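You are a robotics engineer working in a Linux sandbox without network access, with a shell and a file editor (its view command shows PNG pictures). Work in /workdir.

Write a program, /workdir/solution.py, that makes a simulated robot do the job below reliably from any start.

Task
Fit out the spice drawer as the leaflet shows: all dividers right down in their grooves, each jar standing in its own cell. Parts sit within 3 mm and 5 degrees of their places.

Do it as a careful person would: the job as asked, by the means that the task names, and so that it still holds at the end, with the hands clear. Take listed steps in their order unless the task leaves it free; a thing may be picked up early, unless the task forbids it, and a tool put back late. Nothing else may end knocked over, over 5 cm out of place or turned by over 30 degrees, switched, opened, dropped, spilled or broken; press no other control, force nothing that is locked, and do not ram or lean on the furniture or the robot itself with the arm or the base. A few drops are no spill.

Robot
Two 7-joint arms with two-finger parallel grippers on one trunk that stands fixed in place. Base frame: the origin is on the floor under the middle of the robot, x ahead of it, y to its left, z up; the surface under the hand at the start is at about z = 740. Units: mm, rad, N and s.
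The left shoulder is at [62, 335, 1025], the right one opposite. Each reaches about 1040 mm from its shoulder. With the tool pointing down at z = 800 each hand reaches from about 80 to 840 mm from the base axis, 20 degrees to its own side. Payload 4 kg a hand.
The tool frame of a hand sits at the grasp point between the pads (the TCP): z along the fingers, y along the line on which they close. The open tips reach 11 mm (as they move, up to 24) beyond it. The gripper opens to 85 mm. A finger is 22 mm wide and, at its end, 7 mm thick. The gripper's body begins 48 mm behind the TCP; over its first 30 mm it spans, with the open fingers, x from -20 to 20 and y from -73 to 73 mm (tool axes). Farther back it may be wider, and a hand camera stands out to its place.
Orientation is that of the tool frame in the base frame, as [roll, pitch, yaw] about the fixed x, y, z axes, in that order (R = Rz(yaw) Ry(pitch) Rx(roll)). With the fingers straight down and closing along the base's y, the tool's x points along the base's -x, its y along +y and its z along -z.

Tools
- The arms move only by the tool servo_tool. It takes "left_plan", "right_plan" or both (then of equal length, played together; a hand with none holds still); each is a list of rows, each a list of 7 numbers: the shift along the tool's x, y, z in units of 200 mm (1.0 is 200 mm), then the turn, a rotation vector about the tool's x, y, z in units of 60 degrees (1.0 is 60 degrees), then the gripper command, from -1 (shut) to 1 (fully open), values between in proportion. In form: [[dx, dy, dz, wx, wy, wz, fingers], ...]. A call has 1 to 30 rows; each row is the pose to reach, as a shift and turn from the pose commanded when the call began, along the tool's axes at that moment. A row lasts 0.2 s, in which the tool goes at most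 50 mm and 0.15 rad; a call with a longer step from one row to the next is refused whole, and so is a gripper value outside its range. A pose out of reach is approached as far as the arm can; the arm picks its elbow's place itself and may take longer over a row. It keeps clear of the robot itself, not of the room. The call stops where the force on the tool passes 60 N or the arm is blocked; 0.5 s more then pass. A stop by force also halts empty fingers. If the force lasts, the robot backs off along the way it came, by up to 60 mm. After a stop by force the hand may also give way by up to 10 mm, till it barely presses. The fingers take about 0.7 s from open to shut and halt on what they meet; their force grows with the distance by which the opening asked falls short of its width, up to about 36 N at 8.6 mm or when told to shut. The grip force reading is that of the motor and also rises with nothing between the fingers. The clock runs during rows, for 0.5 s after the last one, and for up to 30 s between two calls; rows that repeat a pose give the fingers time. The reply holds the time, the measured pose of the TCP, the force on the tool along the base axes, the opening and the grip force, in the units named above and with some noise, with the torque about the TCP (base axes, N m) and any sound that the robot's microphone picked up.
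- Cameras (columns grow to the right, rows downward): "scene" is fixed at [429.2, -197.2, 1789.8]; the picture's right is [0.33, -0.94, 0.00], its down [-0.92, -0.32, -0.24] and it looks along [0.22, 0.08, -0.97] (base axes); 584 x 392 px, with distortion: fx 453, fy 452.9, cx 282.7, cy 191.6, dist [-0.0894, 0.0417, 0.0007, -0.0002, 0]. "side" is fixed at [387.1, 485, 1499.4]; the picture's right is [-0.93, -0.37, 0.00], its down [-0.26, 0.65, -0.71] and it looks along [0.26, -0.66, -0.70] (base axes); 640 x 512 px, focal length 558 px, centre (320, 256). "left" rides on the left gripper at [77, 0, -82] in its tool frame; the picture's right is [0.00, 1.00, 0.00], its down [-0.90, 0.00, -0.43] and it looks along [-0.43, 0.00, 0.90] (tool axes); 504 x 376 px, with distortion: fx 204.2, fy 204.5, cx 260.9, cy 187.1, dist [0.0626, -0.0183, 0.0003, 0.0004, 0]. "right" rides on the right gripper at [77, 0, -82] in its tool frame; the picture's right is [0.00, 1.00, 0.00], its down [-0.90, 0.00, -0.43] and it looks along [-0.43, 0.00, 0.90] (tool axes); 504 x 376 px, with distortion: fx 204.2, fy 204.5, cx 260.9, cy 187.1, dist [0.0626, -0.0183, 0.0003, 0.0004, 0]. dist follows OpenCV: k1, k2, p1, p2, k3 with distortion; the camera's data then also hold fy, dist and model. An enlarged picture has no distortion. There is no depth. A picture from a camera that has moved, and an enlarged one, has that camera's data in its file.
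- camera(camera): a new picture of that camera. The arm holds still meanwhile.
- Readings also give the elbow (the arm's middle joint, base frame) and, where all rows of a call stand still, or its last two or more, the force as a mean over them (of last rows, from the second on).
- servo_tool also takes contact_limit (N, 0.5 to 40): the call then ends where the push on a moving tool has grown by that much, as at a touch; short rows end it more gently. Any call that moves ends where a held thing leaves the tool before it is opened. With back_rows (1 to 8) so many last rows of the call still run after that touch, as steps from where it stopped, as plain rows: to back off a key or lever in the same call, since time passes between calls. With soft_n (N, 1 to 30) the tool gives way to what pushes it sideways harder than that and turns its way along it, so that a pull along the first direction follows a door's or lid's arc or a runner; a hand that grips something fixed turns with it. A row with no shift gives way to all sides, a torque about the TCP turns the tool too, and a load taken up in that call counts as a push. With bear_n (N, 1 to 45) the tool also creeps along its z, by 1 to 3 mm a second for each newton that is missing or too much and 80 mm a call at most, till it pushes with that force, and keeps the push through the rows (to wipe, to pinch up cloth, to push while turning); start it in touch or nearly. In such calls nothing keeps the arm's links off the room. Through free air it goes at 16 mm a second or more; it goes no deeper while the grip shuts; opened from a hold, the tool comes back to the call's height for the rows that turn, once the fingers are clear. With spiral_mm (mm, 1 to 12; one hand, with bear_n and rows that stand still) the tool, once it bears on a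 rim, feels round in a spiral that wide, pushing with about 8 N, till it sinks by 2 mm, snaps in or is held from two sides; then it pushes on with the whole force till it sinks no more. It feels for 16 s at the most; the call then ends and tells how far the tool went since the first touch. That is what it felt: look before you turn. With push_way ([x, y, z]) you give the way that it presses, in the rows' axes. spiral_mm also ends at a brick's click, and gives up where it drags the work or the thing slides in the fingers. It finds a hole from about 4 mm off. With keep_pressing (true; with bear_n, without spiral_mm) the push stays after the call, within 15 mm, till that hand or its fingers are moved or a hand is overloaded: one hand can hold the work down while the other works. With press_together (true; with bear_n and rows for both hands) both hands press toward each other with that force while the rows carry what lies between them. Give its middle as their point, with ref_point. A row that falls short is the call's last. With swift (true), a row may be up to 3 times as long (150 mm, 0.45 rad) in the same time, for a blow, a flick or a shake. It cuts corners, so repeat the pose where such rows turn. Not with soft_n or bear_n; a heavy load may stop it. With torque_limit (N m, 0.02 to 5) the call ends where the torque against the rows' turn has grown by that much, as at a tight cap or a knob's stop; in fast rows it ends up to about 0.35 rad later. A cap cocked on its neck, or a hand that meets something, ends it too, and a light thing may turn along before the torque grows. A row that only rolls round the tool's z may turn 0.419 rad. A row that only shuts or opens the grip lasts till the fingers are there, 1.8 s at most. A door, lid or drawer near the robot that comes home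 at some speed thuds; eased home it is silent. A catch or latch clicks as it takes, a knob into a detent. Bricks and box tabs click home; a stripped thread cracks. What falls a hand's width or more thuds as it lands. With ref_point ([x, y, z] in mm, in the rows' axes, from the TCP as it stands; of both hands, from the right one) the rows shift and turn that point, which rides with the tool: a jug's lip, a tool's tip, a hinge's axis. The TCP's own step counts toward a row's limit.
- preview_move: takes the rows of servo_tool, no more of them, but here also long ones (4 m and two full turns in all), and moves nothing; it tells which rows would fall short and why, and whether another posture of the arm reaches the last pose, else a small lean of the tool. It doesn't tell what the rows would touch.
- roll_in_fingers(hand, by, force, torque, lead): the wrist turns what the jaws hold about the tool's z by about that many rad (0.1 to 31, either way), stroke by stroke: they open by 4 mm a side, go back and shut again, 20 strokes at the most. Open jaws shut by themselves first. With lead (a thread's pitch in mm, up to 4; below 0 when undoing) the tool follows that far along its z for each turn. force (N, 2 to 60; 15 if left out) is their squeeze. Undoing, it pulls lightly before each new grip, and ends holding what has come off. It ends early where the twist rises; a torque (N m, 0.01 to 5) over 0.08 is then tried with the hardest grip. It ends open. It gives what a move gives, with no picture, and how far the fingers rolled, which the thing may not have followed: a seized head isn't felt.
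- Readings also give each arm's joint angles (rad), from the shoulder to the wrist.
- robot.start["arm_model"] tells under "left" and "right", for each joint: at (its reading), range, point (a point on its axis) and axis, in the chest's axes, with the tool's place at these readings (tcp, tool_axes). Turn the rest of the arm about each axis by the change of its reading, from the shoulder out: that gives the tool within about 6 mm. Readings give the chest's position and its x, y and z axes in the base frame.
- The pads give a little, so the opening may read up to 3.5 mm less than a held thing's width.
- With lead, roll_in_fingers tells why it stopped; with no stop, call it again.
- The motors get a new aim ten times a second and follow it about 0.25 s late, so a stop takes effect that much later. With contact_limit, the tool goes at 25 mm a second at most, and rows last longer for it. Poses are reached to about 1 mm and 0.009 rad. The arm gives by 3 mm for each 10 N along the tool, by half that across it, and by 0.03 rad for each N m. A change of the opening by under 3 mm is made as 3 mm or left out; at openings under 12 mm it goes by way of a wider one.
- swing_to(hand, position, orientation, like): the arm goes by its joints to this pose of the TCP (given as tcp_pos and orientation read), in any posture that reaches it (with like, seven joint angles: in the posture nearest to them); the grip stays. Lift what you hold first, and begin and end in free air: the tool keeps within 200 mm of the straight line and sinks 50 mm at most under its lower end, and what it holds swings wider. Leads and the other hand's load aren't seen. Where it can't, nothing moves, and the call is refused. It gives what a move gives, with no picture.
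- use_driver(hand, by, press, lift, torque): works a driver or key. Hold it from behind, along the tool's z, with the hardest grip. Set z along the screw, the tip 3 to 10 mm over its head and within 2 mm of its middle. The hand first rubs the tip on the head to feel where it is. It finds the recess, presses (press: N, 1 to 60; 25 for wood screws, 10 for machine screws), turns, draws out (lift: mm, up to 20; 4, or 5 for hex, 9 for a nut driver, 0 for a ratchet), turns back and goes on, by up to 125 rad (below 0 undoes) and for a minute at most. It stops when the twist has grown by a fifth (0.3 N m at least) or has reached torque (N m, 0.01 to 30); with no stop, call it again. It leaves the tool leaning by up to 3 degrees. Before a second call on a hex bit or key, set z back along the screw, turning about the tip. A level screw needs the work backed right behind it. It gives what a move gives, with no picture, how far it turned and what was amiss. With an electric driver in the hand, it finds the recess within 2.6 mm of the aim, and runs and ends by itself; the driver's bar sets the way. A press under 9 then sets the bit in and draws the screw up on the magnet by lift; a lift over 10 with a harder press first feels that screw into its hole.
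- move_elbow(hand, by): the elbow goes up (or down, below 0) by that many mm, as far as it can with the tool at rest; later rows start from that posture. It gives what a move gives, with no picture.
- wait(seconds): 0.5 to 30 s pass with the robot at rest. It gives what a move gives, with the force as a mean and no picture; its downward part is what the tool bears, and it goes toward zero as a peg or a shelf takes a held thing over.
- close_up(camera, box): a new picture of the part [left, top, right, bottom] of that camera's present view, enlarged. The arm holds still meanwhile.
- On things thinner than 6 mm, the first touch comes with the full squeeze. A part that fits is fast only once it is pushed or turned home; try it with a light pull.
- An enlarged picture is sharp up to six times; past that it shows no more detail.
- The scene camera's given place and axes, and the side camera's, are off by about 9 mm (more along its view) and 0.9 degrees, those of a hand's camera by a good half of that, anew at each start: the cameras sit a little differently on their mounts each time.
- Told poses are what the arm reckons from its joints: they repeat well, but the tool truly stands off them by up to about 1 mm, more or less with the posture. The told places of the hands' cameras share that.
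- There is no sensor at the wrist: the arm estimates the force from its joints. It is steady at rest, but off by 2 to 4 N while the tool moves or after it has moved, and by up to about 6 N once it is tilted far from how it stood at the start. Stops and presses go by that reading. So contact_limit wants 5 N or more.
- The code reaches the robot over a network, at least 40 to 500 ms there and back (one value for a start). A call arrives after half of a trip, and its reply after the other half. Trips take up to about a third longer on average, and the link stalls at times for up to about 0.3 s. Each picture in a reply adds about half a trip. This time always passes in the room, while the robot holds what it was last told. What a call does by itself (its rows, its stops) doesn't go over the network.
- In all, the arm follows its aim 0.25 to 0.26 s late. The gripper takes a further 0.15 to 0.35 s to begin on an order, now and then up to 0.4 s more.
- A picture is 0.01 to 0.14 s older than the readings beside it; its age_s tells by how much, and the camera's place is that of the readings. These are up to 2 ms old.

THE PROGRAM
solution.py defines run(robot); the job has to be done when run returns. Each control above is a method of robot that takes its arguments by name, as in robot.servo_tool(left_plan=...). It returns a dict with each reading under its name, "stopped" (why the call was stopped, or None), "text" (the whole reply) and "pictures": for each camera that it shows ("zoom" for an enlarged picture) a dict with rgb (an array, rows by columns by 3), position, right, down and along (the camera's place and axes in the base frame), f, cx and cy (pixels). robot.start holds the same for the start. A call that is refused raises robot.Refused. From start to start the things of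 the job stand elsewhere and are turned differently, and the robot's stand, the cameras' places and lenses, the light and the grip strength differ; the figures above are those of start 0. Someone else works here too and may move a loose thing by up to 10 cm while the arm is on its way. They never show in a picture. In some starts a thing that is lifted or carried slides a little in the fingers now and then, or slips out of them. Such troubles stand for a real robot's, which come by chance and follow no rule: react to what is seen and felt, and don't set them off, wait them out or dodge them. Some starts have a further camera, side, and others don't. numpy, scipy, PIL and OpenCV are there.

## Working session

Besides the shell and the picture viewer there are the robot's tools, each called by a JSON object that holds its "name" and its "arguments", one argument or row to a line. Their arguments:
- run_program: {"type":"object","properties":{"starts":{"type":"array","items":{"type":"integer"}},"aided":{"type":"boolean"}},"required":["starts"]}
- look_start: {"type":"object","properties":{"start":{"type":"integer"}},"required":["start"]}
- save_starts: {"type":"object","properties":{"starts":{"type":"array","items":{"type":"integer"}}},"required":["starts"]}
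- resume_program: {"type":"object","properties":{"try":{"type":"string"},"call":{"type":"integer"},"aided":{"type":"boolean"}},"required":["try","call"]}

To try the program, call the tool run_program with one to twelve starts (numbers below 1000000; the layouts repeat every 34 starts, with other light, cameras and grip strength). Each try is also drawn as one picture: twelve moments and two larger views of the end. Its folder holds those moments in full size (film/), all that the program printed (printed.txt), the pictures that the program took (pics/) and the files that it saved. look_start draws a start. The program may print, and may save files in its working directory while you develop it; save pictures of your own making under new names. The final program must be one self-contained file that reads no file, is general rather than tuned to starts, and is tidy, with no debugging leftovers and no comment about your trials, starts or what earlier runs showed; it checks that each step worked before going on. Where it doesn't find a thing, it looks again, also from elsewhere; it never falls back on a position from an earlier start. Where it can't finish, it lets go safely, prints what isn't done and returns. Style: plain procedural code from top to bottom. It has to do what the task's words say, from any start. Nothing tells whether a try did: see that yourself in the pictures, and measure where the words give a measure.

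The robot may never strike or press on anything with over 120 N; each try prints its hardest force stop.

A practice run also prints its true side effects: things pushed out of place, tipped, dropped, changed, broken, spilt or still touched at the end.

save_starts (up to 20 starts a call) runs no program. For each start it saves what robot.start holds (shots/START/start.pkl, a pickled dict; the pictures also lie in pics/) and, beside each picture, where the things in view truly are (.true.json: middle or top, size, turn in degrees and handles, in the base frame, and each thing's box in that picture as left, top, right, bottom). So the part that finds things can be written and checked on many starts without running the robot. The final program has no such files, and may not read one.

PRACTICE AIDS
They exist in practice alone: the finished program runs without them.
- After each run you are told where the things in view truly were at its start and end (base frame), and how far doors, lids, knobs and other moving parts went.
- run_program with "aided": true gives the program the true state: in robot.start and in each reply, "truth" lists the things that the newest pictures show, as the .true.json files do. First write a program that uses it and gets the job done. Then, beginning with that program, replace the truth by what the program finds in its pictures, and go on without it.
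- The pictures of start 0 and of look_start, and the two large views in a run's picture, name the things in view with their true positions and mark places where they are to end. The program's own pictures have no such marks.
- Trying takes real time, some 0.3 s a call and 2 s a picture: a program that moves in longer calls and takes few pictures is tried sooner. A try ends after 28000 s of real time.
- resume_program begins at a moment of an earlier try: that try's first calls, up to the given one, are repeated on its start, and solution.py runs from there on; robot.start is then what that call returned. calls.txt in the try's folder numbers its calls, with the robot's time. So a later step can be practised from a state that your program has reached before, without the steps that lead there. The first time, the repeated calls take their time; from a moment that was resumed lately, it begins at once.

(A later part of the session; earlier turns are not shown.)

```bash
cd /workdir; cat src/b_see.py src/c_move.py
```

```text
# ---------------------------------------------------------------- pictures

def make_view(picture, mount=np.eye(4), hands=()):
    """An undistorted picture with its camera's pose as told and as corrected; `hands` are boxes that hide things."""
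    left, _, right = np.linalg.svd(np.array([picture["right"], picture["down"], picture["along"]]).T)
    told = frame(picture["position"])
    told[:3, :3] = left @ right
    image, size = picture["rgb"].astype(np.float32), picture["rgb"].shape[1::-1]
    f, centre = np.array([picture["f"], picture.get("fy", picture["f"])]), np.array([picture["cx"], picture["cy"]]) - 0.5
    inside = np.pad(np.ones((size[1] - 8, size[0] - 8), np.uint8), 4)
    if picture.get("dist") is not None:
        lens = np.array([[f[0], 0, centre[0]], [0, f[1], centre[1]], [0, 0, 1]])
        maps = cv2.initUndistortRectifyMap(lens, np.array(picture["dist"], float), None, lens, size, cv2.CV_32FC1)
        image = cv2.remap(image, *maps, cv2.INTER_CUBIC, borderMode=cv2.BORDER_REPLICATE)
        inside &= cv2.remap(inside, *maps, cv2.INTER_NEAREST)
    return {"told": told, "pose": told @ mount, "image": image, "inside": inside > 0, "f": f, "centre": centre,
            "hands": list(hands)}


def project(view, points):
    """Pixels of base-frame points; those that are not in front of the camera land far outside."""
    local = (points - view["pose"][:3, 3]) @ view["pose"][:3, :3]
    pixels = local[..., :2] / np.maximum(local[..., 2:], 1e-3) * view["f"] + view["centre"]
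    return np.where(local[..., 2:] > 10, np.clip(pixels, -9999, 9999), -9999)


def pixel_index(view, pixels):
    rows, columns = view["inside"].shape
    return (np.clip(pixels[..., 1] + 0.5, 0, rows - 1).astype(int),
            np.clip(pixels[..., 0] + 0.5, 0, columns - 1).astype(int))


def colours_at(view, pixels):
    flat = pixels.reshape(len(pixels), -1, 2).astype(np.float32)
    colours = cv2.remap(view["image"], flat, None, cv2.INTER_LINEAR, borderMode=cv2.BORDER_REPLICATE)
    return colours.reshape(*pixels.shape[:-1], 3)


def in_sight(view, points, boxes=()):
    """Which points lie inside the picture with neither a hand nor one of the boxes before them."""
    seen = view["inside"][pixel_index(view, project(view, points))]
    for pose, low, high, _ in [*boxes, *view["hands"]]:
        to_box = inverse(pose)
        start = apply(to_box, points)
        way = apply(to_box, view["pose"][:3, 3]) - start + 1e-9
        first, second = (low + 0.3 - start) / way, (high - 0.3 - start) / way
        enter, leave = np.minimum(first, second).max(1), np.maximum(first, second).min(1)
        seen &= (leave <= np.maximum(enter, 0)) | (enter >= 1)
    return seen


def model_of(kind):
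    return {"edges": part_edges(kind), "colour": kind, "round": kind in JARS, "least": 0.1, "boxes": []}


def drawer_model(fitted):
    return {"edges": drawer_edges(fitted), "colour": "white", "round": False, "least": 0.3,
            "boxes": drawer_boxes(np.eye(4)) + [part_box(kind, place) for kind, place in fitted]}


def colour_mask(view, colour):
    if colour not in view:
        red, green, blue = np.log(np.maximum(cv2.GaussianBlur(view["image"], (0, 0), 0.7), 0) + 2).transpose(2, 0, 1)
        hue = np.dstack([red - green, blue - green, np.maximum(red, green)])
        view[colour] = cv2.inRange(hue, *COLOURS[colour]) > 0
    return view[colour]


def facing(view, model, poses):
    """The camera's place in a model's frame, the spin that turns a round model to it, and which edges face it."""
    eye = ((view["pose"][:3, 3] - poses[:, :3, 3])[:, None] @ poses[:, :3, :3])[:, 0]
    spin = np.tile(np.eye(4), (len(poses), 1, 1))
    if model["round"]:
        away = np.hypot(eye[:, 0], eye[:, 1]) + 1e-9
        spin[:, 0, 0], spin[:, 1, 0] = eye[:, :2].T / away
        spin[:, 1, 1], spin[:, 0, 1] = spin[:, 0, 0], -spin[:, 1, 0]
        eye = np.stack([away, 0 * away, eye[:, 2]], 1)
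    point, _, _, one, other = model["edges"].transpose(1, 0, 2)
    height = np.maximum(eye @ one.T - (point * one).sum(1), eye @ other.T - (point * other).sum(1))
    return spin, height > 0.1 * np.linalg.norm(eye, axis=1, keepdims=True)


def edge_distances(view):
    """For each of eight directions, every pixel's distance from the nearest edge of that direction."""
    if "distances" not in view:
        smooth = 50 * np.log(cv2.GaussianBlur(np.maximum(view["image"], 0), (0, 0), 1.0) + 60)
        dx, dy = cv2.Sobel(smooth, -1, 1, 0), cv2.Sobel(smooth, -1, 0, 1)
        strongest = np.hypot(dx, dy).argmax(2)[..., None]
        dx, dy = (np.take_along_axis(d, strongest, 2)[..., 0] for d in (dx, dy))
        edges = cv2.Canny((16 * dx).astype(np.int16), (16 * dy).astype(np.int16), 80, 140, L2gradient=True) > 0
        angle = np.arctan2(dx, -dy)
        masks = [edges & (np.abs(wrap(angle - k * np.pi / 8, np.pi)) < 0.33) for k in range(8)]
        view["distances"] = np.array([cv2.distanceTransform((~mask).astype(np.uint8), cv2.DIST_L2, 3)
                                      for mask in masks])
    return view["distances"]


def score_poses(views, model, poses, tolerance):
    """For each pose, how well the pictures have the model's colour, and edges within `tolerance` mm of its edges."""
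    total, count = np.zeros((len(poses), 2)), np.zeros((len(poses), 2))
    point, direction = model["edges"][:, :2].transpose(1, 2, 0).astype(np.float32)
    is_edge = direction.any(0)
    sorts = np.stack([is_edge, ~is_edge], 1).astype(np.float32)
    for view in views:
        to_camera = inverse(view["pose"])
        reach = max(1.5, tolerance * view["f"][0] / max(np.median(apply(to_camera, poses[:, :3, 3])[:, 2]), 80))
        near = np.clip(1 - edge_distances(view) / reach, 0, 1)
        colour = cv2.dilate(colour_mask(view, model["colour"]).astype(np.float32), np.ones((int(reach) | 1,) * 2))
        near = np.array([layer - 0.5 * cv2.blur(layer, (int(4 * reach + 9),) * 2) for layer in near] + [colour])
        for first in range(0, len(poses), 4000):
            some = slice(first, first + 4000)
            spin, seen = facing(view, model, poses[some])
            local = (to_camera @ poses[some] @ spin).astype(np.float32)
            where, way = local[:, :3, :3] @ point + local[:, :3, 3:], local[:, :3, :3] @ direction
            ray = where[:, :2] / np.maximum(where[:, 2:], 1)
            way = way[:, :2] - ray * way[:, 2:]
            layer = np.where(is_edge, np.rint(np.arctan2(way[:, 1], way[:, 0]) * (8 / np.pi)).astype(int) % 8, 8)
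            row, column = pixel_index(view, ray.transpose(0, 2, 1) * view["f"] + view["centre"])
            inside = view["inside"][row, column]
            total[some] += (near[layer, row, column] * (seen & inside)) @ sorts
            count[some] += (seen * (0.5 + 0.5 * inside)) @ sorts
    return total / (count + 1) @ (1, 0.6)


def thinned(model, samples):
    return {**model, "edges": model["edges"][np.unique(np.linspace(0, len(model["edges"]) - 1, samples).astype(int))]}


def best_apart(model, poses, scores, count, apart):
    """Up to `count` of the best poses, none within `apart` mm of a better one."""
    order, chosen = np.argsort(-scores)[:10000], []
    marks = poses[order, :3] @ np.array([[0, 0, 0, 1], [0, 0, -50, 1], [0 if model["round"] else 80, 0, 0, 1]]).T
    while len(order) and len(chosen) < count:
        chosen.append(order[0])
        left = np.square(marks - marks[0]).sum(1).max(1) > apart ** 2
        order, marks = order[left], marks[left]
    return poses[chosen]


def search(views, model, poses, wander, tolerance, keep=6):
    """The best matches near the poses. Ever fewer are kept and improved by ever smaller steps, at first of `wander`."""
    rough, dice = thinned(model, 100), np.random.default_rng(0)
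    scores = score_poses(views, rough, poses, tolerance)
    for scale, count in ((0.7, 40), (0.5, 25), (0.4, 15), (0.3, 8), (0.2, 5), (0.2, 3), (0.12, 2), (0.08, 2)):
        poses = best_apart(model, poses, scores, keep * count, 1.2 * tolerance)
        steps = dice.normal(size=(max(25, 200 // count), 6)) * wander * scale
        steps *= dice.random(steps.shape) < 0.6
        tried = poses[:, None] @ nudge(np.r_[np.zeros((1, 6)), steps])
        scores = score_poses(views, rough if count > 8 else model, tried.reshape(-1, 4, 4), tolerance * scale)
        scores = scores.reshape(len(poses), -1)
        poses, scores = tried[np.arange(len(poses)), scores.argmax(1)], scores.max(1)
    return best_apart(model, poses, scores, keep, 3)


def visible_samples(view, pose, model, boxes):
    """The model's samples that a view shows: those of its edges, and the points of its surfaces."""
    spin, seen = facing(view, model, pose[None])
    rows = moved_edges(spin[0], model["edges"][seen[0]])
    boxes = [*boxes, *((pose @ place, *shape) for place, *shape in model["boxes"])]
    rows = rows[in_sight(view, apply(pose, rows[:, 0]), boxes)]
    return rows[rows[:, 1].any(1)], rows[~rows[:, 1].any(1), 0]


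def credit(views, model, pose, boxes):
    """From 1, for a pose at which enough of the model shows and has its colour, down toward 0."""
    shown, hits = 0, []
    for view in views:
        edges, points = visible_samples(view, pose, model, boxes)
        shown += len(edges) / len(model["edges"]) / len(views)
        hits += list(colour_mask(view, model["colour"])[pixel_index(view, project(view, apply(pose, points)))])
    return min(1, 0.2 + (sum(hits) + 1) / (len(hits) + 1)) * min(1, shown / model["least"])


def match_edges(view, pose, model, boxes, reach):
    """Looks up to `reach` pixels across each visible edge sample for a step in colour.

    Returns the samples' points, the steps' pixels, the search directions, and which steps were found.
    """
    edges = visible_samples(view, pose, model, boxes)[0]
    if not len(edges):
        return np.zeros((0, 3)), np.zeros((0, 2)), np.zeros((0, 2)), np.zeros(0, bool)
    point, direction, bright = moved_edges(pose, edges).transpose(1, 0, 2)[:3]
    pixel = project(view, point)
    along = project(view, point + direction) - pixel
    along /= np.linalg.norm(along, axis=1, keepdims=True) + 1e-9
    across = np.stack([-along[:, 1], along[:, 0]], 1)
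    steps = np.arange(-reach - 2, reach + 2.01, 0.25)
    strips = (pixel[:, None, None] + steps[:, None, None] * across[:, None, None]
              + np.arange(-1.5, 2)[:, None] * along[:, None, None])
    slope = 4 * gaussian_filter1d(colours_at(view, strips).mean(2), 2.5, axis=1, order=1)
    sign = np.sign(((project(view, point + bright) - pixel) * across).sum(1))[:, None]
    strength = np.where(sign == 0, np.linalg.norm(slope, axis=2), np.maximum(sign * slope.sum(2), 0) / 1.7)
    peak = (strength >= np.roll(strength, 1, 1)) & (strength > np.roll(strength, -1, 1)) & (np.abs(steps) <= reach)
    merit = peak * (strength > 2.5) * np.sqrt(strength) * np.exp(-(steps / reach) ** 2)
    best, row = np.clip(merit.argmax(1), 1, len(steps) - 2), np.arange(len(edges))
    before, top, after = (strength[row, best + k] for k in (-1, 0, 1))
    shift = steps[best] + 0.125 * (before - after) / np.minimum(before - 2 * top + after, -1e-6)
    return edges[:, 0], pixel + np.clip(shift, -reach, reach)[:, None] * across, across, merit.max(1) > 0


def edge_misses(view, pose, matches):
    points, pixels, across, found = matches
    return ((project(view, apply(pose, points[found])) - pixels[found]) * across[found]).sum(1)


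def fit_pose(views, model, guess, slack, boxes=(), reaches=(4, 3, 2, 2)):
    """Moves a model from `guess` onto the pictures' edges; `slack` is how far each of its six freedoms may be off.

    Returns the pose and the share of the visible edge samples that then agree.
    """
    slack, change = np.array(slack, float), np.zeros(6)

    def misses(x):
        pose = guess @ nudge(x * slack)
        return np.concatenate([edge_misses(view, pose, found) for view, found in zip(views, matches)])

    for reach in reaches:
        matches = [match_edges(view, guess @ nudge(change * slack), model, boxes, reach) for view in views]
        if sum(found[3].sum() for found in matches) < 15:
            return guess, 0.0
        for _ in range(3):
            miss = misses(change)
            slope = np.stack([(misses(change + 0.01 * axis) - miss) / 0.01 for axis in np.eye(6)], 1)
            weight = 4 * min(1, 100 / len(miss)) / (1 + (3 * miss / reach) ** 2)
            change -= np.linalg.solve(slope.T * weight @ slope + np.eye(6), slope.T * weight @ miss + change)
    agreeing = (np.abs(misses(change)) < 0.9).sum()
    return guess @ nudge(change * slack), agreeing / sum(len(found[3]) for found in matches)


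def fits_among(views, model, poses, slack, boxes=()):
    """The fits from these first guesses, as (pose, merit), the best first. Wrong colours take from the merit."""
    fits = [fit_pose(views, model, pose, slack, boxes) for pose in poses]
    fits = [(pose, share * credit(views, model, pose, boxes)) for pose, share in fits]
    return sorted(fits, key=lambda fit: -fit[1])


def solve_mount(views, poses, model, drawer):
    """The camera's offset on its mount, and the drawer's pose, that suit its poses in all views together."""
    slack = np.array([6, 6, 6, 0.012, 0.012, 0.012, 50, 50, 1.0, 0.002, 0.002, 0.3])
    matches = [match_edges(view, pose, model, (), 2) for view, pose in zip(views, poses)]

    def misses(x):
        mount, pose = nudge((x * slack)[:6]), drawer @ nudge((x * slack)[6:])
        return np.concatenate([edge_misses({**view, "pose": view["told"] @ mount}, pose, found)
                               for view, found in zip(views, matches)] + [3 * x])

    x = least_squares(misses, np.zeros(12), loss="soft_l1", f_scale=1.0).x
    return nudge((x * slack)[:6]), drawer @ nudge((x * slack)[6:]), np.percentile(np.abs(misses(x)), 85)


# ---------------------------------------------------------------- moving

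def told_pose(job, hand):
    pose = frame(job["now"][hand + "_tcp_pos"])
    pose[:3, :3] = Rotation.from_euler("xyz", job["now"][hand + "_orientation"]).as_matrix()
    return pose


def width_of(job, hand):
    return job["now"][hand + "_gripper_width"]


def play(job, hand, poses, **options):
    """One call of servo_tool through these poses. Returns why it stopped, or None."""
    rows = []
    for pose in poses:
        step = inverse(job["aim"][hand]) @ pose
        row = [*step[:3, 3] / 200, *turn_of(step) / (np.pi / 3), 2 * job["jaws"][hand] / OPEN - 1]
        rows.append([float(value) for value in row])
    job["now"] = job["robot"].servo_tool(**{hand + "_plan": rows}, **options)
    distance, angle = gap_between(told_pose(job, hand), poses[-1])
    astray = distance > 20 or angle > 0.1 or "out of reach" in job["now"]["text"]
    stopped = job["now"]["stopped"] or ("the arm fell short" if astray else None)
    job["aim"][hand] = told_pose(job, hand) if stopped else poses[-1]
    dbg_move(job, hand, poses, options)  #DBG
    return stopped


def try_move(job, hand, *targets, step=35.0, **options):
    """Moves straight from target to target, `step` mm a row. Returns why it stopped early, or None."""
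    poses = [job["aim"][hand]]
    for target in targets:
        start = poses[-1]
        distance, angle = gap_between(start, target)
        turn, count = turn_of(inverse(start) @ target), int(max(distance / step, angle / 0.12)) + 1
        for share in np.arange(1, count + 1) / count:
            poses.append(frame(share * (target[:3, 3] - start[:3, 3])) @ start @ frame(turn=share * turn))
    for first in range(1, len(poses), 28):
        stopped = play(job, hand, poses[first:first + 28], **options)
        if stopped:
            return stopped
    return None


def move(job, hand, *targets, **options):
    stopped = try_move(job, hand, *targets, **options)
    if stopped:
        raise Setback(f"the {hand} hand did not get through its move ({stopped})")


def set_jaws(job, hand, opening):
    job["jaws"][hand] = opening
    play(job, hand, [job["aim"][hand]] * 3)


def settle(job, hand, target, points=((0, 0, 0),)):
    """Goes to a pose close by, in free air, and takes out what the arm misses it by at these points of the tool."""
    for _ in range(4):
        move(job, hand, target, step=10)
        if (np.abs(apply(inverse(target) @ told_pose(job, hand), points) - points) < (1.3, 0.7, 1.8)).all():
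            break
        job["aim"][hand] = told_pose(job, hand)


def wrist_of(pose):
    return pose[..., :3, 3] - WRIST_TO_TCP * pose[..., :3, 2]


def wrist_distance(hand, pose):
    return np.linalg.norm(wrist_of(pose) - SHOULDER[hand], axis=-1)


def reachable(hand, pose):
    """Whether the arm gets to a pose, or to each of a stack, with its elbow up and its fingers pointing down."""
    wrist, span = wrist_of(pose) - SHOULDER[hand], wrist_distance(hand, pose)
    out = np.hypot(wrist[..., 0], wrist[..., 1])
    sag = np.arccos(np.clip((span ** 2 + FOREARM ** 2 - UPPER_ARM ** 2) / (2 * span * FOREARM), -1, 1))
    slope = np.arctan2(wrist[..., 2], out) - sag
    bend = np.cos(slope) * (wrist[..., :2] * pose[..., :2, 2]).sum(-1) / out + np.sin(slope) * pose[..., 2, 2]
    return ((np.abs(yaw_of(pose)) < MAX_HEADING) & (span < WRIST_REACH) & (out > 250)
            & (bend > np.cos(WRIST_BEND)) & (pose[..., 2, 2] < -0.5))


def backed_off(tool, by):
    """The pose from which the fingers come onto a part: as straight above it as the slant of their pads allows."""
    way = np.array([0, 0, 1]) - tool[2, 1] * tool[:3, 1]
    return frame(by * way / np.linalg.norm(way)) @ tool


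def within_reach(hand, pose):
    """The pose, drawn level toward the shoulder as far as the arm needs."""
    for _ in range(100):
        if wrist_distance(hand, pose) <= WRIST_REACH:
            break
        way = (SHOULDER[hand] - pose[:3, 3] + WRIST_TO_TCP * pose[:3, 2]) * (1, 1, 0)
        pose = frame(4 * way / np.linalg.norm(way)) @ pose
    return pose


def way_to(job, hand, target, by_way_of=()):
    """Poses that lead up, over and down to the target, with the hand and what it holds clear of the kit.

    The heading never passes the robot's own side, where the last wrist joint has its stop.
    """
    start, path = [job["aim"][hand], *by_way_of][-1], list(by_way_of)
    count = 2 + int(np.abs(angles_of(target) - angles_of(start)).max() / 0.3 + gap_between(start, target)[0] / 200)
    for position, angles in zip(np.linspace(start[:3, 3], target[:3, 3], count),
                                np.linspace(angles_of(start), angles_of(target), count)):
        pose = hand_pose(position, *angles)
        lowest = apply(pose, gripper_points(OPEN))[:, 2].min()
        if job["holder"] == hand:
            lowest = min(lowest, lowest_of(job["held"][0], pose @ job["held"][1]))
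        path.append(within_reach(hand, raised(pose, max(0, CLEAR_Z - lowest))))
    return [*path, target]


def parking_pose(hand):
    """Out at the hand's own side, out of the other's way and of the scene camera's view."""
    return hand_pose((400, SIDE[hand] * 620, 1050), SIDE[hand] * 0.3, 0.1)


def is_twisted(job, hand):
    joints = np.array(job["now"][hand + "_joint angles"])
    return (np.abs(joints[[0, 2, 4]]).max() > 1.9 or joints[[1, 3, 5]].min() < 0.05
            or abs(yaw_of(job["aim"][hand])) > MAX_HEADING + 0.5)


def unwind(job, hand):
    """Swings an arm from high up to its parking place, into a posture in which its joints are far from their stops."""
    here, pose = job["aim"][hand], parking_pose(hand)
    x, y, z = here[:3, 3]
    away = (min(0, 500 - x), SIDE[hand] * max(0, 200 - SIDE[hand] * y), max(0, 1020 - z))
    if np.linalg.norm(away) > 30:
        try_move(job, hand, *way_to(job, hand, within_reach(hand, frame(away) @ here)))
    try:
        job["now"] = job["robot"].swing_to(hand=hand, position=pose[:3, 3].tolist(), like=EASY_POSTURE,
                                           orientation=Rotation.from_matrix(pose[:3, :3]).as_euler("xyz").tolist())
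    except job["robot"].Refused:
        dbg("SWING REFUSED")  #DBG
        return
    job["aim"][hand] = told_pose(job, hand)
    dbg_move(job, hand, [pose], {"contact_limit": "swing"})  #DBG


def go_empty(job, hand, target):
    """Takes an empty hand to a pose, by way of its parking place if the arm has to be unwound."""
    distance, angle = gap_between(job["aim"][hand], target)
    if distance < 25 and angle < 0.1:
        return
    job["jaws"][hand] = OPEN
    if is_twisted(job, hand) or try_move(job, hand, *way_to(job, hand, target)):
        unwind(job, hand)
        move(job, hand, *way_to(job, hand, target))


def park(job, hand):
    go_empty(job, hand, parking_pose(hand))


def viewing_pose(hand, point, heading, lean, distance, dip=0.3):
    """A pose in which the hand's camera has the point `dip` rad from the tool's z toward the fingers."""
    pose = hand_pose((0, 0, 0), heading, lean)
    target = apply(pose, np.array([77 - distance * np.sin(dip), 0, -82 + distance * np.cos(dip)]))
    return within_reach(hand, frame(point - target) @ pose)


def watch(job, hand):
    """Stands a hand off at its own side, from where its camera looks slantwise at what is held over the drawer."""
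    heading = -SIDE[hand] + np.clip(wrap(yaw_of(job["drawer"]), np.pi / 2), -0.15, 0.15)
    go_empty(job, hand, viewing_pose(hand, apply(job["drawer"], (0, 0, WALL_TOP + 20)), heading, 0.85, 560, 0.0))
```

```bash
cd /workdir; cat src/d_find.py
```

```text
# ---------------------------------------------------------------- finding things

def look(job, camera, around=None, radius=0.0):
    """A new view from a camera, enlarged to what lies within `radius` mm of the point `around` if that is given."""
    if around is None:
        reply = job["robot"].camera(camera=camera)
    else:
        lens = job["lens"][camera]
        lens = {**lens, "pose": told_pose(job, camera) @ lens["pose"] @ job["mount"][camera]}
        size = np.array(lens["inside"].shape[::-1])
        half = size * min(0.5, radius * lens["f"][0] / np.linalg.norm(around - lens["pose"][:3, 3]) / size[0])
        middle = np.clip(project(lens, around), half, size - half)
        reply = job["robot"].close_up(camera=camera, box=[int(value) for value in (*middle - half, *middle + half)])
    picture = reply["pictures"][camera if around is None else "zoom"]
    dbg_pic(job, camera, picture, reply)  #DBG
    hands = [part for hand in HANDS for part in gripper_boxes(told_pose(job, hand), width_of(job, hand))]
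    return make_view(picture, job["mount"][camera], hands)


def see_drawer(job, view, slack=(10, 10, 2, 0.005, 0.005, 0.05), boxes=(), anywhere=True):
    """The drawer's pose in a view, or None: first where it was last, then around there, then anywhere."""
    model, last = drawer_model(job["fitted"]), job["drawer"]
    fits, rounds = [], []
    if last is not None:
        pose, share = fit_pose([view], model, last, slack, boxes)
        if share > 0.85:
            dbg_drawer(job, pose, share)  #DBG
            return pose
        rounds = [(last @ grid(spread(30, 6), spread(30, 6), z, 0, 0, spread(0.06, 0.03)), 6, 0.8)
                  for z in sorted(spread(slack[2], 6), key=abs)]
    if anywhere:
        rounds.append((grid(np.arange(400, 900, 12), spread(400, 12), MAT_Z, 0, 0, spread(np.pi, 0.087)), 12, 0.7))
    for poses, step, enough in rounds:
        if all(merit < enough for _, merit in fits):
            found = search([view], model, poses, np.array([0.7, 0.7, 0.3, 0, 0, 0.004]) * step, step)
            fits += fits_among([view], model, found, slack, boxes)
    pose, merit = fits_among([view], model, [max(fits, key=lambda fit: fit[1])[0]], slack, boxes)[0]
    dbg_drawer(job, pose, merit)  #DBG
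    return pose if merit > 0.65 else None


def align_to_drawer(job, view, boxes=()):
    """Corrects a distant view's camera pose so that it has the drawer where that is known to be."""
    seen = see_drawer(job, view, (15, 15, 15, 0.01, 0.01, 0.05), boxes)
    if seen is None or gap_between(seen, job["drawer"])[0] > 15:
        raise Setback("the other hand does not see the drawer where it should be")
    view["pose"] = job["drawer"] @ inverse(seen) @ view["pose"]


def level(drawer):
    x, y, rim = apply(drawer, (0, 0, WALL_TOP))
    return upright(x, y, np.clip(rim - WALL_TOP, MAT_Z - 2.5, MAT_Z + 2.5), yaw_of(drawer))


def over_drawer(job):
    return apply(job["drawer"], (0, 0, WALL_TOP))


def find_drawer(job):
    """Finds the drawer roughly with the scene camera or, failing that, from above with either hand."""
    for camera in ("scene", *HANDS):
        for hand in HANDS:
            park(job, hand)
        if camera in HANDS:
            go_empty(job, camera, viewing_pose(camera, np.array([650, 0, MAT_Z]), 0, 0.5, 420))
        seen = see_drawer(job, look(job, camera), (15, 15, 15, 0.01, 0.01, 0.05))
        if seen is not None:
            job["drawer"] = level(seen)
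            return
    raise Setback("the drawer is not to be seen")


def measure_drawer(job, hand):
    """Takes the drawer's pose from close above it. Returns the view."""
    go_empty(job, hand, viewing_pose(hand, over_drawer(job), 0, 0.4, 240))
    view = look(job, hand)
    seen = see_drawer(job, view)
    if seen is None:
        raise Setback("the drawer is not where it was")
    job["drawer"], job["measured by"] = level(seen), hand
    return view


def calibrate(job, hand):
    """Finds how a hand's camera sits on its mount, from several views of the drawer."""
    views, poses, model = [], [], drawer_model(job["fitted"])
    park(job, OTHER[hand])
    for heading, lean, distance in ((0, 25, 260), (80, 5, 215), (-10, 0, 200), (-100, 15, 215), (-60, 40, 215)):
        heading, lean = np.radians([SIDE[hand] * heading, lean])
        go_empty(job, hand, viewing_pose(hand, over_drawer(job), heading, lean, distance))
        view = look(job, hand)
        seen = see_drawer(job, view, (15, 15, 18, 0.012, 0.012, 0.05))
        if seen is not None:
            views.append(view)
            poses.append(seen)
            job["drawer"] = level(seen)
    if len(views) < 4:
        raise Setback(f"the {hand} camera does not see the drawer well")
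    mount, drawer, miss = solve_mount(views, poses, model, job["drawer"])
    dbg("mount", hand, six(mount), six(drawer), miss)  #DBG
    if miss > 1.0:
        raise Setback(f"the views of the {hand} camera do not agree")
    job["mount"][hand], job["drawer"] = mount, level(drawer)
    job["calibrated"].add(hand)


def things_about(job, but=None):
    """All known parts as (kind, pose), without the loose one at `but`."""
    return ([(kind, job["drawer"] @ place) for kind, place in job["fitted"]]
            + [(kind, pose) for kind, pose in job["loose"] if pose is not but])


def steps_left(job):
    """The places that are still empty, in the leaflet's order."""
    return [(kind, place) for kind in KINDS for place in places_of(kind)
            if not any(name == kind and np.allclose(seat, place) for name, seat in job["fitted"])]


def missing_kinds(job):
    kinds = [kind for kind in KINDS for _ in places_of(kind)]
    for kind, _ in things_about(job):
        kinds.remove(kind)
    return kinds


def obstacles(job, but=None):
    return drawer_boxes(job["drawer"]) + [part_box(*thing) for thing in things_about(job, but)]


def in_the_open(job, kind, poses, leeway=0.0):
    """Those of the poses in which a part would not lie inside something that is known."""
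    least = (14 if kind in JARS else 1.2) - leeway
    return poses[clearance(poses, body_points(kind), obstacles(job)) > least]


def standing_guesses(job, views, kind, middle):
    """Likely poses of a part that stands on the mat around `middle`."""
    step, turns = (7, 0) if kind in JARS else (9, spread(np.pi / 2, 0.07))
    top = job["drawer"][2, 3] + height_of(kind)
    poses = grid(middle[0] + spread(220, step), middle[1] + spread(220, step), top, 0, 0, turns)
    outside = np.abs(apply(inverse(job["drawer"]), poses[:, :3, 3])[:, :2]) > (HALF_U + 20, HALF_V + 20)
    wander = np.array([15 if kind in LENGTH else 6, 6, 1, 0, 0, 0.04])
    return search(views, model_of(kind), poses[outside.any(1)], wander, step, keep=3 * len(places_of(kind)))


def fallen_guesses(job, views, kind, middle):
    """Likely poses of a part that lies in any way around `middle`: jars by their colour, dividers by a long edge."""
    centre = upright(*middle[:2], job["drawer"][2, 3])
    if kind in JARS:
        spots = combined(centre, grid(spread(240, 9), spread(240, 9), np.arange(4, 150, 9), 0, 0, 0))
        votes = sum(colour_mask(view, kind)[pixel_index(view, project(view, spots[:, :3, 3]))] for view in views)
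        spots = spots[(votes >= 2) & (distances(spots[:, :3, 3], obstacles(job)) > 8)]
        spots = spots[::1 + len(spots) // 4000]
        axes = combined(grid(0, 0, 0, 0, 0, np.arange(0, 6.28, 0.35)), grid(0, 0, 0, 0, np.arange(0, 3.2, 0.39), 0))
        poses, wander = combined(spots, axes, frame((0, 0, 20))), (6, 6, 6, 0.2, 0.2, 0)
    else:
        edge = {**model_of(kind), "edges": np.array(line((-100, 0, 0), (100, 0, 0), spacing=16))}
        starts = combined(centre, grid(0, 0, 0, 0, 0, spread(np.pi / 2, 0.065)),
                          grid(spread(160, 40), spread(220, 9), np.arange(6, 120, 14), 0, 0, 0))
        edges = [search(views, edge, starts @ frame(turn=(0, slope, 0)), np.array([15, 5, 8, 0, 0.06, 0.04]), 8, keep=40)
                 for slope in spread(0.45, 0.11)]
        rolls = grid(spread(40, 20), 0, 0, np.arange(0, 6.28, 0.26), 0, 0)
        poses, wander = combined(np.concatenate(edges), rolls), (12, 3, 3, 0.15, 0.02, 0.02)
    poses = in_the_open(job, kind, poses, 3.7)
    return search(views, model_of(kind), poses, np.array(wander), 6, keep=25) if len(poses) else poses


def note_parts(job, views, middle, guess_with):
    """Adds the missing parts that the views clearly show to the loose ones. Returns the less sure finds."""
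    unsure = []
    for kind in dict.fromkeys(missing_kinds(job)):
        model, flip = model_of(kind), frame((0, 0, -height_of(kind)), (np.pi, 0, 0))
        shifts = grid(spread(PITCH, PITCH) if kind in LENGTH else 0, 0, 0, 0, 0, 0)
        poses = combined(guess_with(job, views, kind, middle), shifts)
        if guess_with is fallen_guesses:
            poses = combined(poses, [np.eye(4), flip])
        while kind in missing_kinds(job):
            slack = (4, 4, 3, 0.06, 0.06 if kind in JARS else 0.02, 0.03)
            fits = fits_among(views, model, in_the_open(job, kind, poses, 3), slack, obstacles(job))
            fits = [(pose, merit) for pose, merit in fits if merit > 0.3 and len(in_the_open(job, kind, pose[None]))]
            for fit in fits[:3 if guess_with is fallen_guesses else 1]: dbg_part(job, "found" if fit is fits[0] and fit[1] >= 0.72 else "   not", kind, *fit)  #DBG
            if not fits or fits[0][1] < 0.72:
                unsure += [(merit, kind, pose) for pose, merit in fits if merit > 0.58]
                break
            job["loose"].append((kind, fits[0][0]))
            poses = np.array([pose for pose, _ in fits])
    return unsure


def views_around(job, hand, point):
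    """Three views of a point by one hand, from different sides, and from other ones after each setback."""
    park(job, OTHER[hand])
    views, swerve = [], 0.3 * np.sin(2 * job["setbacks"])
    for heading, lean in ((-0.9, 0.7), (0.9, 0.7), (0, 0.25)):
        go_empty(job, hand, viewing_pose(hand, point, SIDE[hand] * (heading + swerve), lean, 300, 0.2))
        views.append(look(job, hand))
    return views


def drawer_views(job, hand):
    """Two views of the drawer and what is in it: from above by this hand, and slantwise by the other."""
    watch(job, OTHER[hand])
    views = [measure_drawer(job, hand), look(job, OTHER[hand], over_drawer(job), 230)]
    align_to_drawer(job, views[1])
    return views


def pose_in_place(job, views, kind, place):
    """A part's pose relative to its place, from what stands out of the drawer; None if it doesn't show there."""
    model, want = model_of(kind), job["drawer"] @ place
    model["edges"] = model["edges"][model["edges"][:, 0, 2] > (-25 if kind in JARS else -1)]
    hidden = drawer_boxes(job["drawer"]) + [part_box(name, job["drawer"] @ seat) for name, seat in job["fitted"]
                                            if not np.allclose(seat, place)]
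    slack = (2, 2, 3, 0.003, 0.003, 0.003) if kind in JARS else (0.5, 0.5, 3, 0.003, 0.02, 0.003)
    play = (-1.5, 1.5) if kind in JARS else 0
    pose, merit = fits_among(views, model, want @ grid(play, play, 0, 0, 0, 0), slack, hidden)[0]
    dbg("  misfit", kind, six(inverse(want) @ pose), merit, true_err(job, kind, pose))  #DBG
    return inverse(want) @ pose if merit > 0.5 else None


def is_seated(job, views, kind, place):
    offset, ends = pose_in_place(job, views, kind, place), [(end * LENGTH.get(kind, 0) / 2, 0, 0) for end in (-1, 1)]
    return offset is not None and np.abs(apply(offset, ends) - ends).max() < SEATED


def survey(job):
    """Finds all parts: standing beside the drawer, or else in their places, or else lying anywhere."""
    job["loose"], looked, unsure = [], [], []
    for hand in HANDS:
        middle = apply(job["home"], (0, 0, 40)) + (0, SIDE[hand] * 290, 0)
        if missing_kinds(job):
            looked.append((views_around(job, hand, middle), middle))
            unsure += note_parts(job, *looked[-1], standing_guesses)
    if missing_kinds(job):
        hand = HANDS[job["setbacks"] % 2]
        views = drawer_views(job, hand)
        for kind, place in steps_left(job):
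            if kind in missing_kinds(job) and is_seated(job, views, kind, place):
                job["fitted"].append((kind, place))
    if missing_kinds(job):
        looked.insert(0, (views_around(job, hand, over_drawer(job)), over_drawer(job)))
        for views, middle in looked:
            unsure += note_parts(job, views, middle, fallen_guesses)
    for hand, aside in product(HANDS, (560, 150)):
        middle = apply(job["home"], (0, 0, 20)) + (-100, SIDE[hand] * aside, 0)
        if missing_kinds(job) and job["setbacks"] > 1:
            unsure += note_parts(job, views_around(job, hand, middle), middle, fallen_guesses)
    for _, kind, pose in sorted(unsure, key=lambda find: -find[0]):
        if kind in missing_kinds(job) and len(in_the_open(job, kind, pose[None])):
            job["loose"].append((kind, pose))


def look_closely(job, hand, kind, part):
    """Measures a loose part with the camera of the hand that is above it. Returns its new pose."""
    slack = (3, 3, 1, 0.003, 0.003, 0.003) if kind in JARS else (1, 2.5, 1, 0.005, 0.003, 0.015)
    seen, merit = fits_among([look(job, hand)], model_of(kind), [part], slack, obstacles(job, part))[0]
    dbg_part(job, "close", kind, seen, merit)  #DBG
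    if merit < 0.5:
        raise Setback(f"the {kind} part is not where it was")
    job["loose"] = [(name, seen if pose is part else pose) for name, pose in job["loose"]]
    return seen


def locate_held(job, views):
    """Measures how the part sits in the fingers, where it may have slid and turned. Returns its pose."""
    (kind, held), tool = job["held"], told_pose(job, job["holder"])
    model, pads, closing = model_of(kind), tool @ frame((0, 0, 10)), np.abs(held[1, :3])
    slack = np.r_[3 - 2 * closing, 0.005 + 0.025 * closing]
    slips = combined(pads, grid(spread(16, 4), 0, np.arange(-12, 33, 4), 0, spread(0.6, 0.035), 0),
                     inverse(pads) @ tool @ held)
    guesses = search(views, model, slips, np.r_[3 - 2.5 * closing, 0.002 + 0.02 * closing], 4)
    kept, moved = (fits_among(views, model, poses, slack, obstacles(job))[0] for poses in ([tool @ held], guesses))
    pose, merit = moved if moved[1] > kept[1] + 0.03 else kept
    dbg_held(job, job["holder"], kind, tool @ held, pose, kept[1], moved[1])  #DBG
    if merit < 0.45:
        raise Setback("it is not clear how the part sits in the fingers")
    job["held"] = kind, inverse(tool) @ pose
    return pose


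def work_views(job, hand, kind, pose):
    """Views by both hands of a part that this hand has over or in the drawer.

    The drawer's pose is renewed too, if the hand sees enough of it past the part.
    """
    own, hidden = look(job, hand), [part_box(kind, pose)]
    drawer = see_drawer(job, own, boxes=hidden, anywhere=False)
    if drawer is not None:
        job["drawer"] = level(drawer)
    watch(job, OTHER[hand])
    slantwise = look(job, OTHER[hand], (over_drawer(job) + middle_of(kind, pose)) / 2, 250)
    align_to_drawer(job, slantwise, hidden)
    return [own, slantwise]


def measure_held(job, hand):
    kind, held = job["held"]
    return locate_held(job, work_views(job, hand, kind, told_pose(job, hand) @ held))
```

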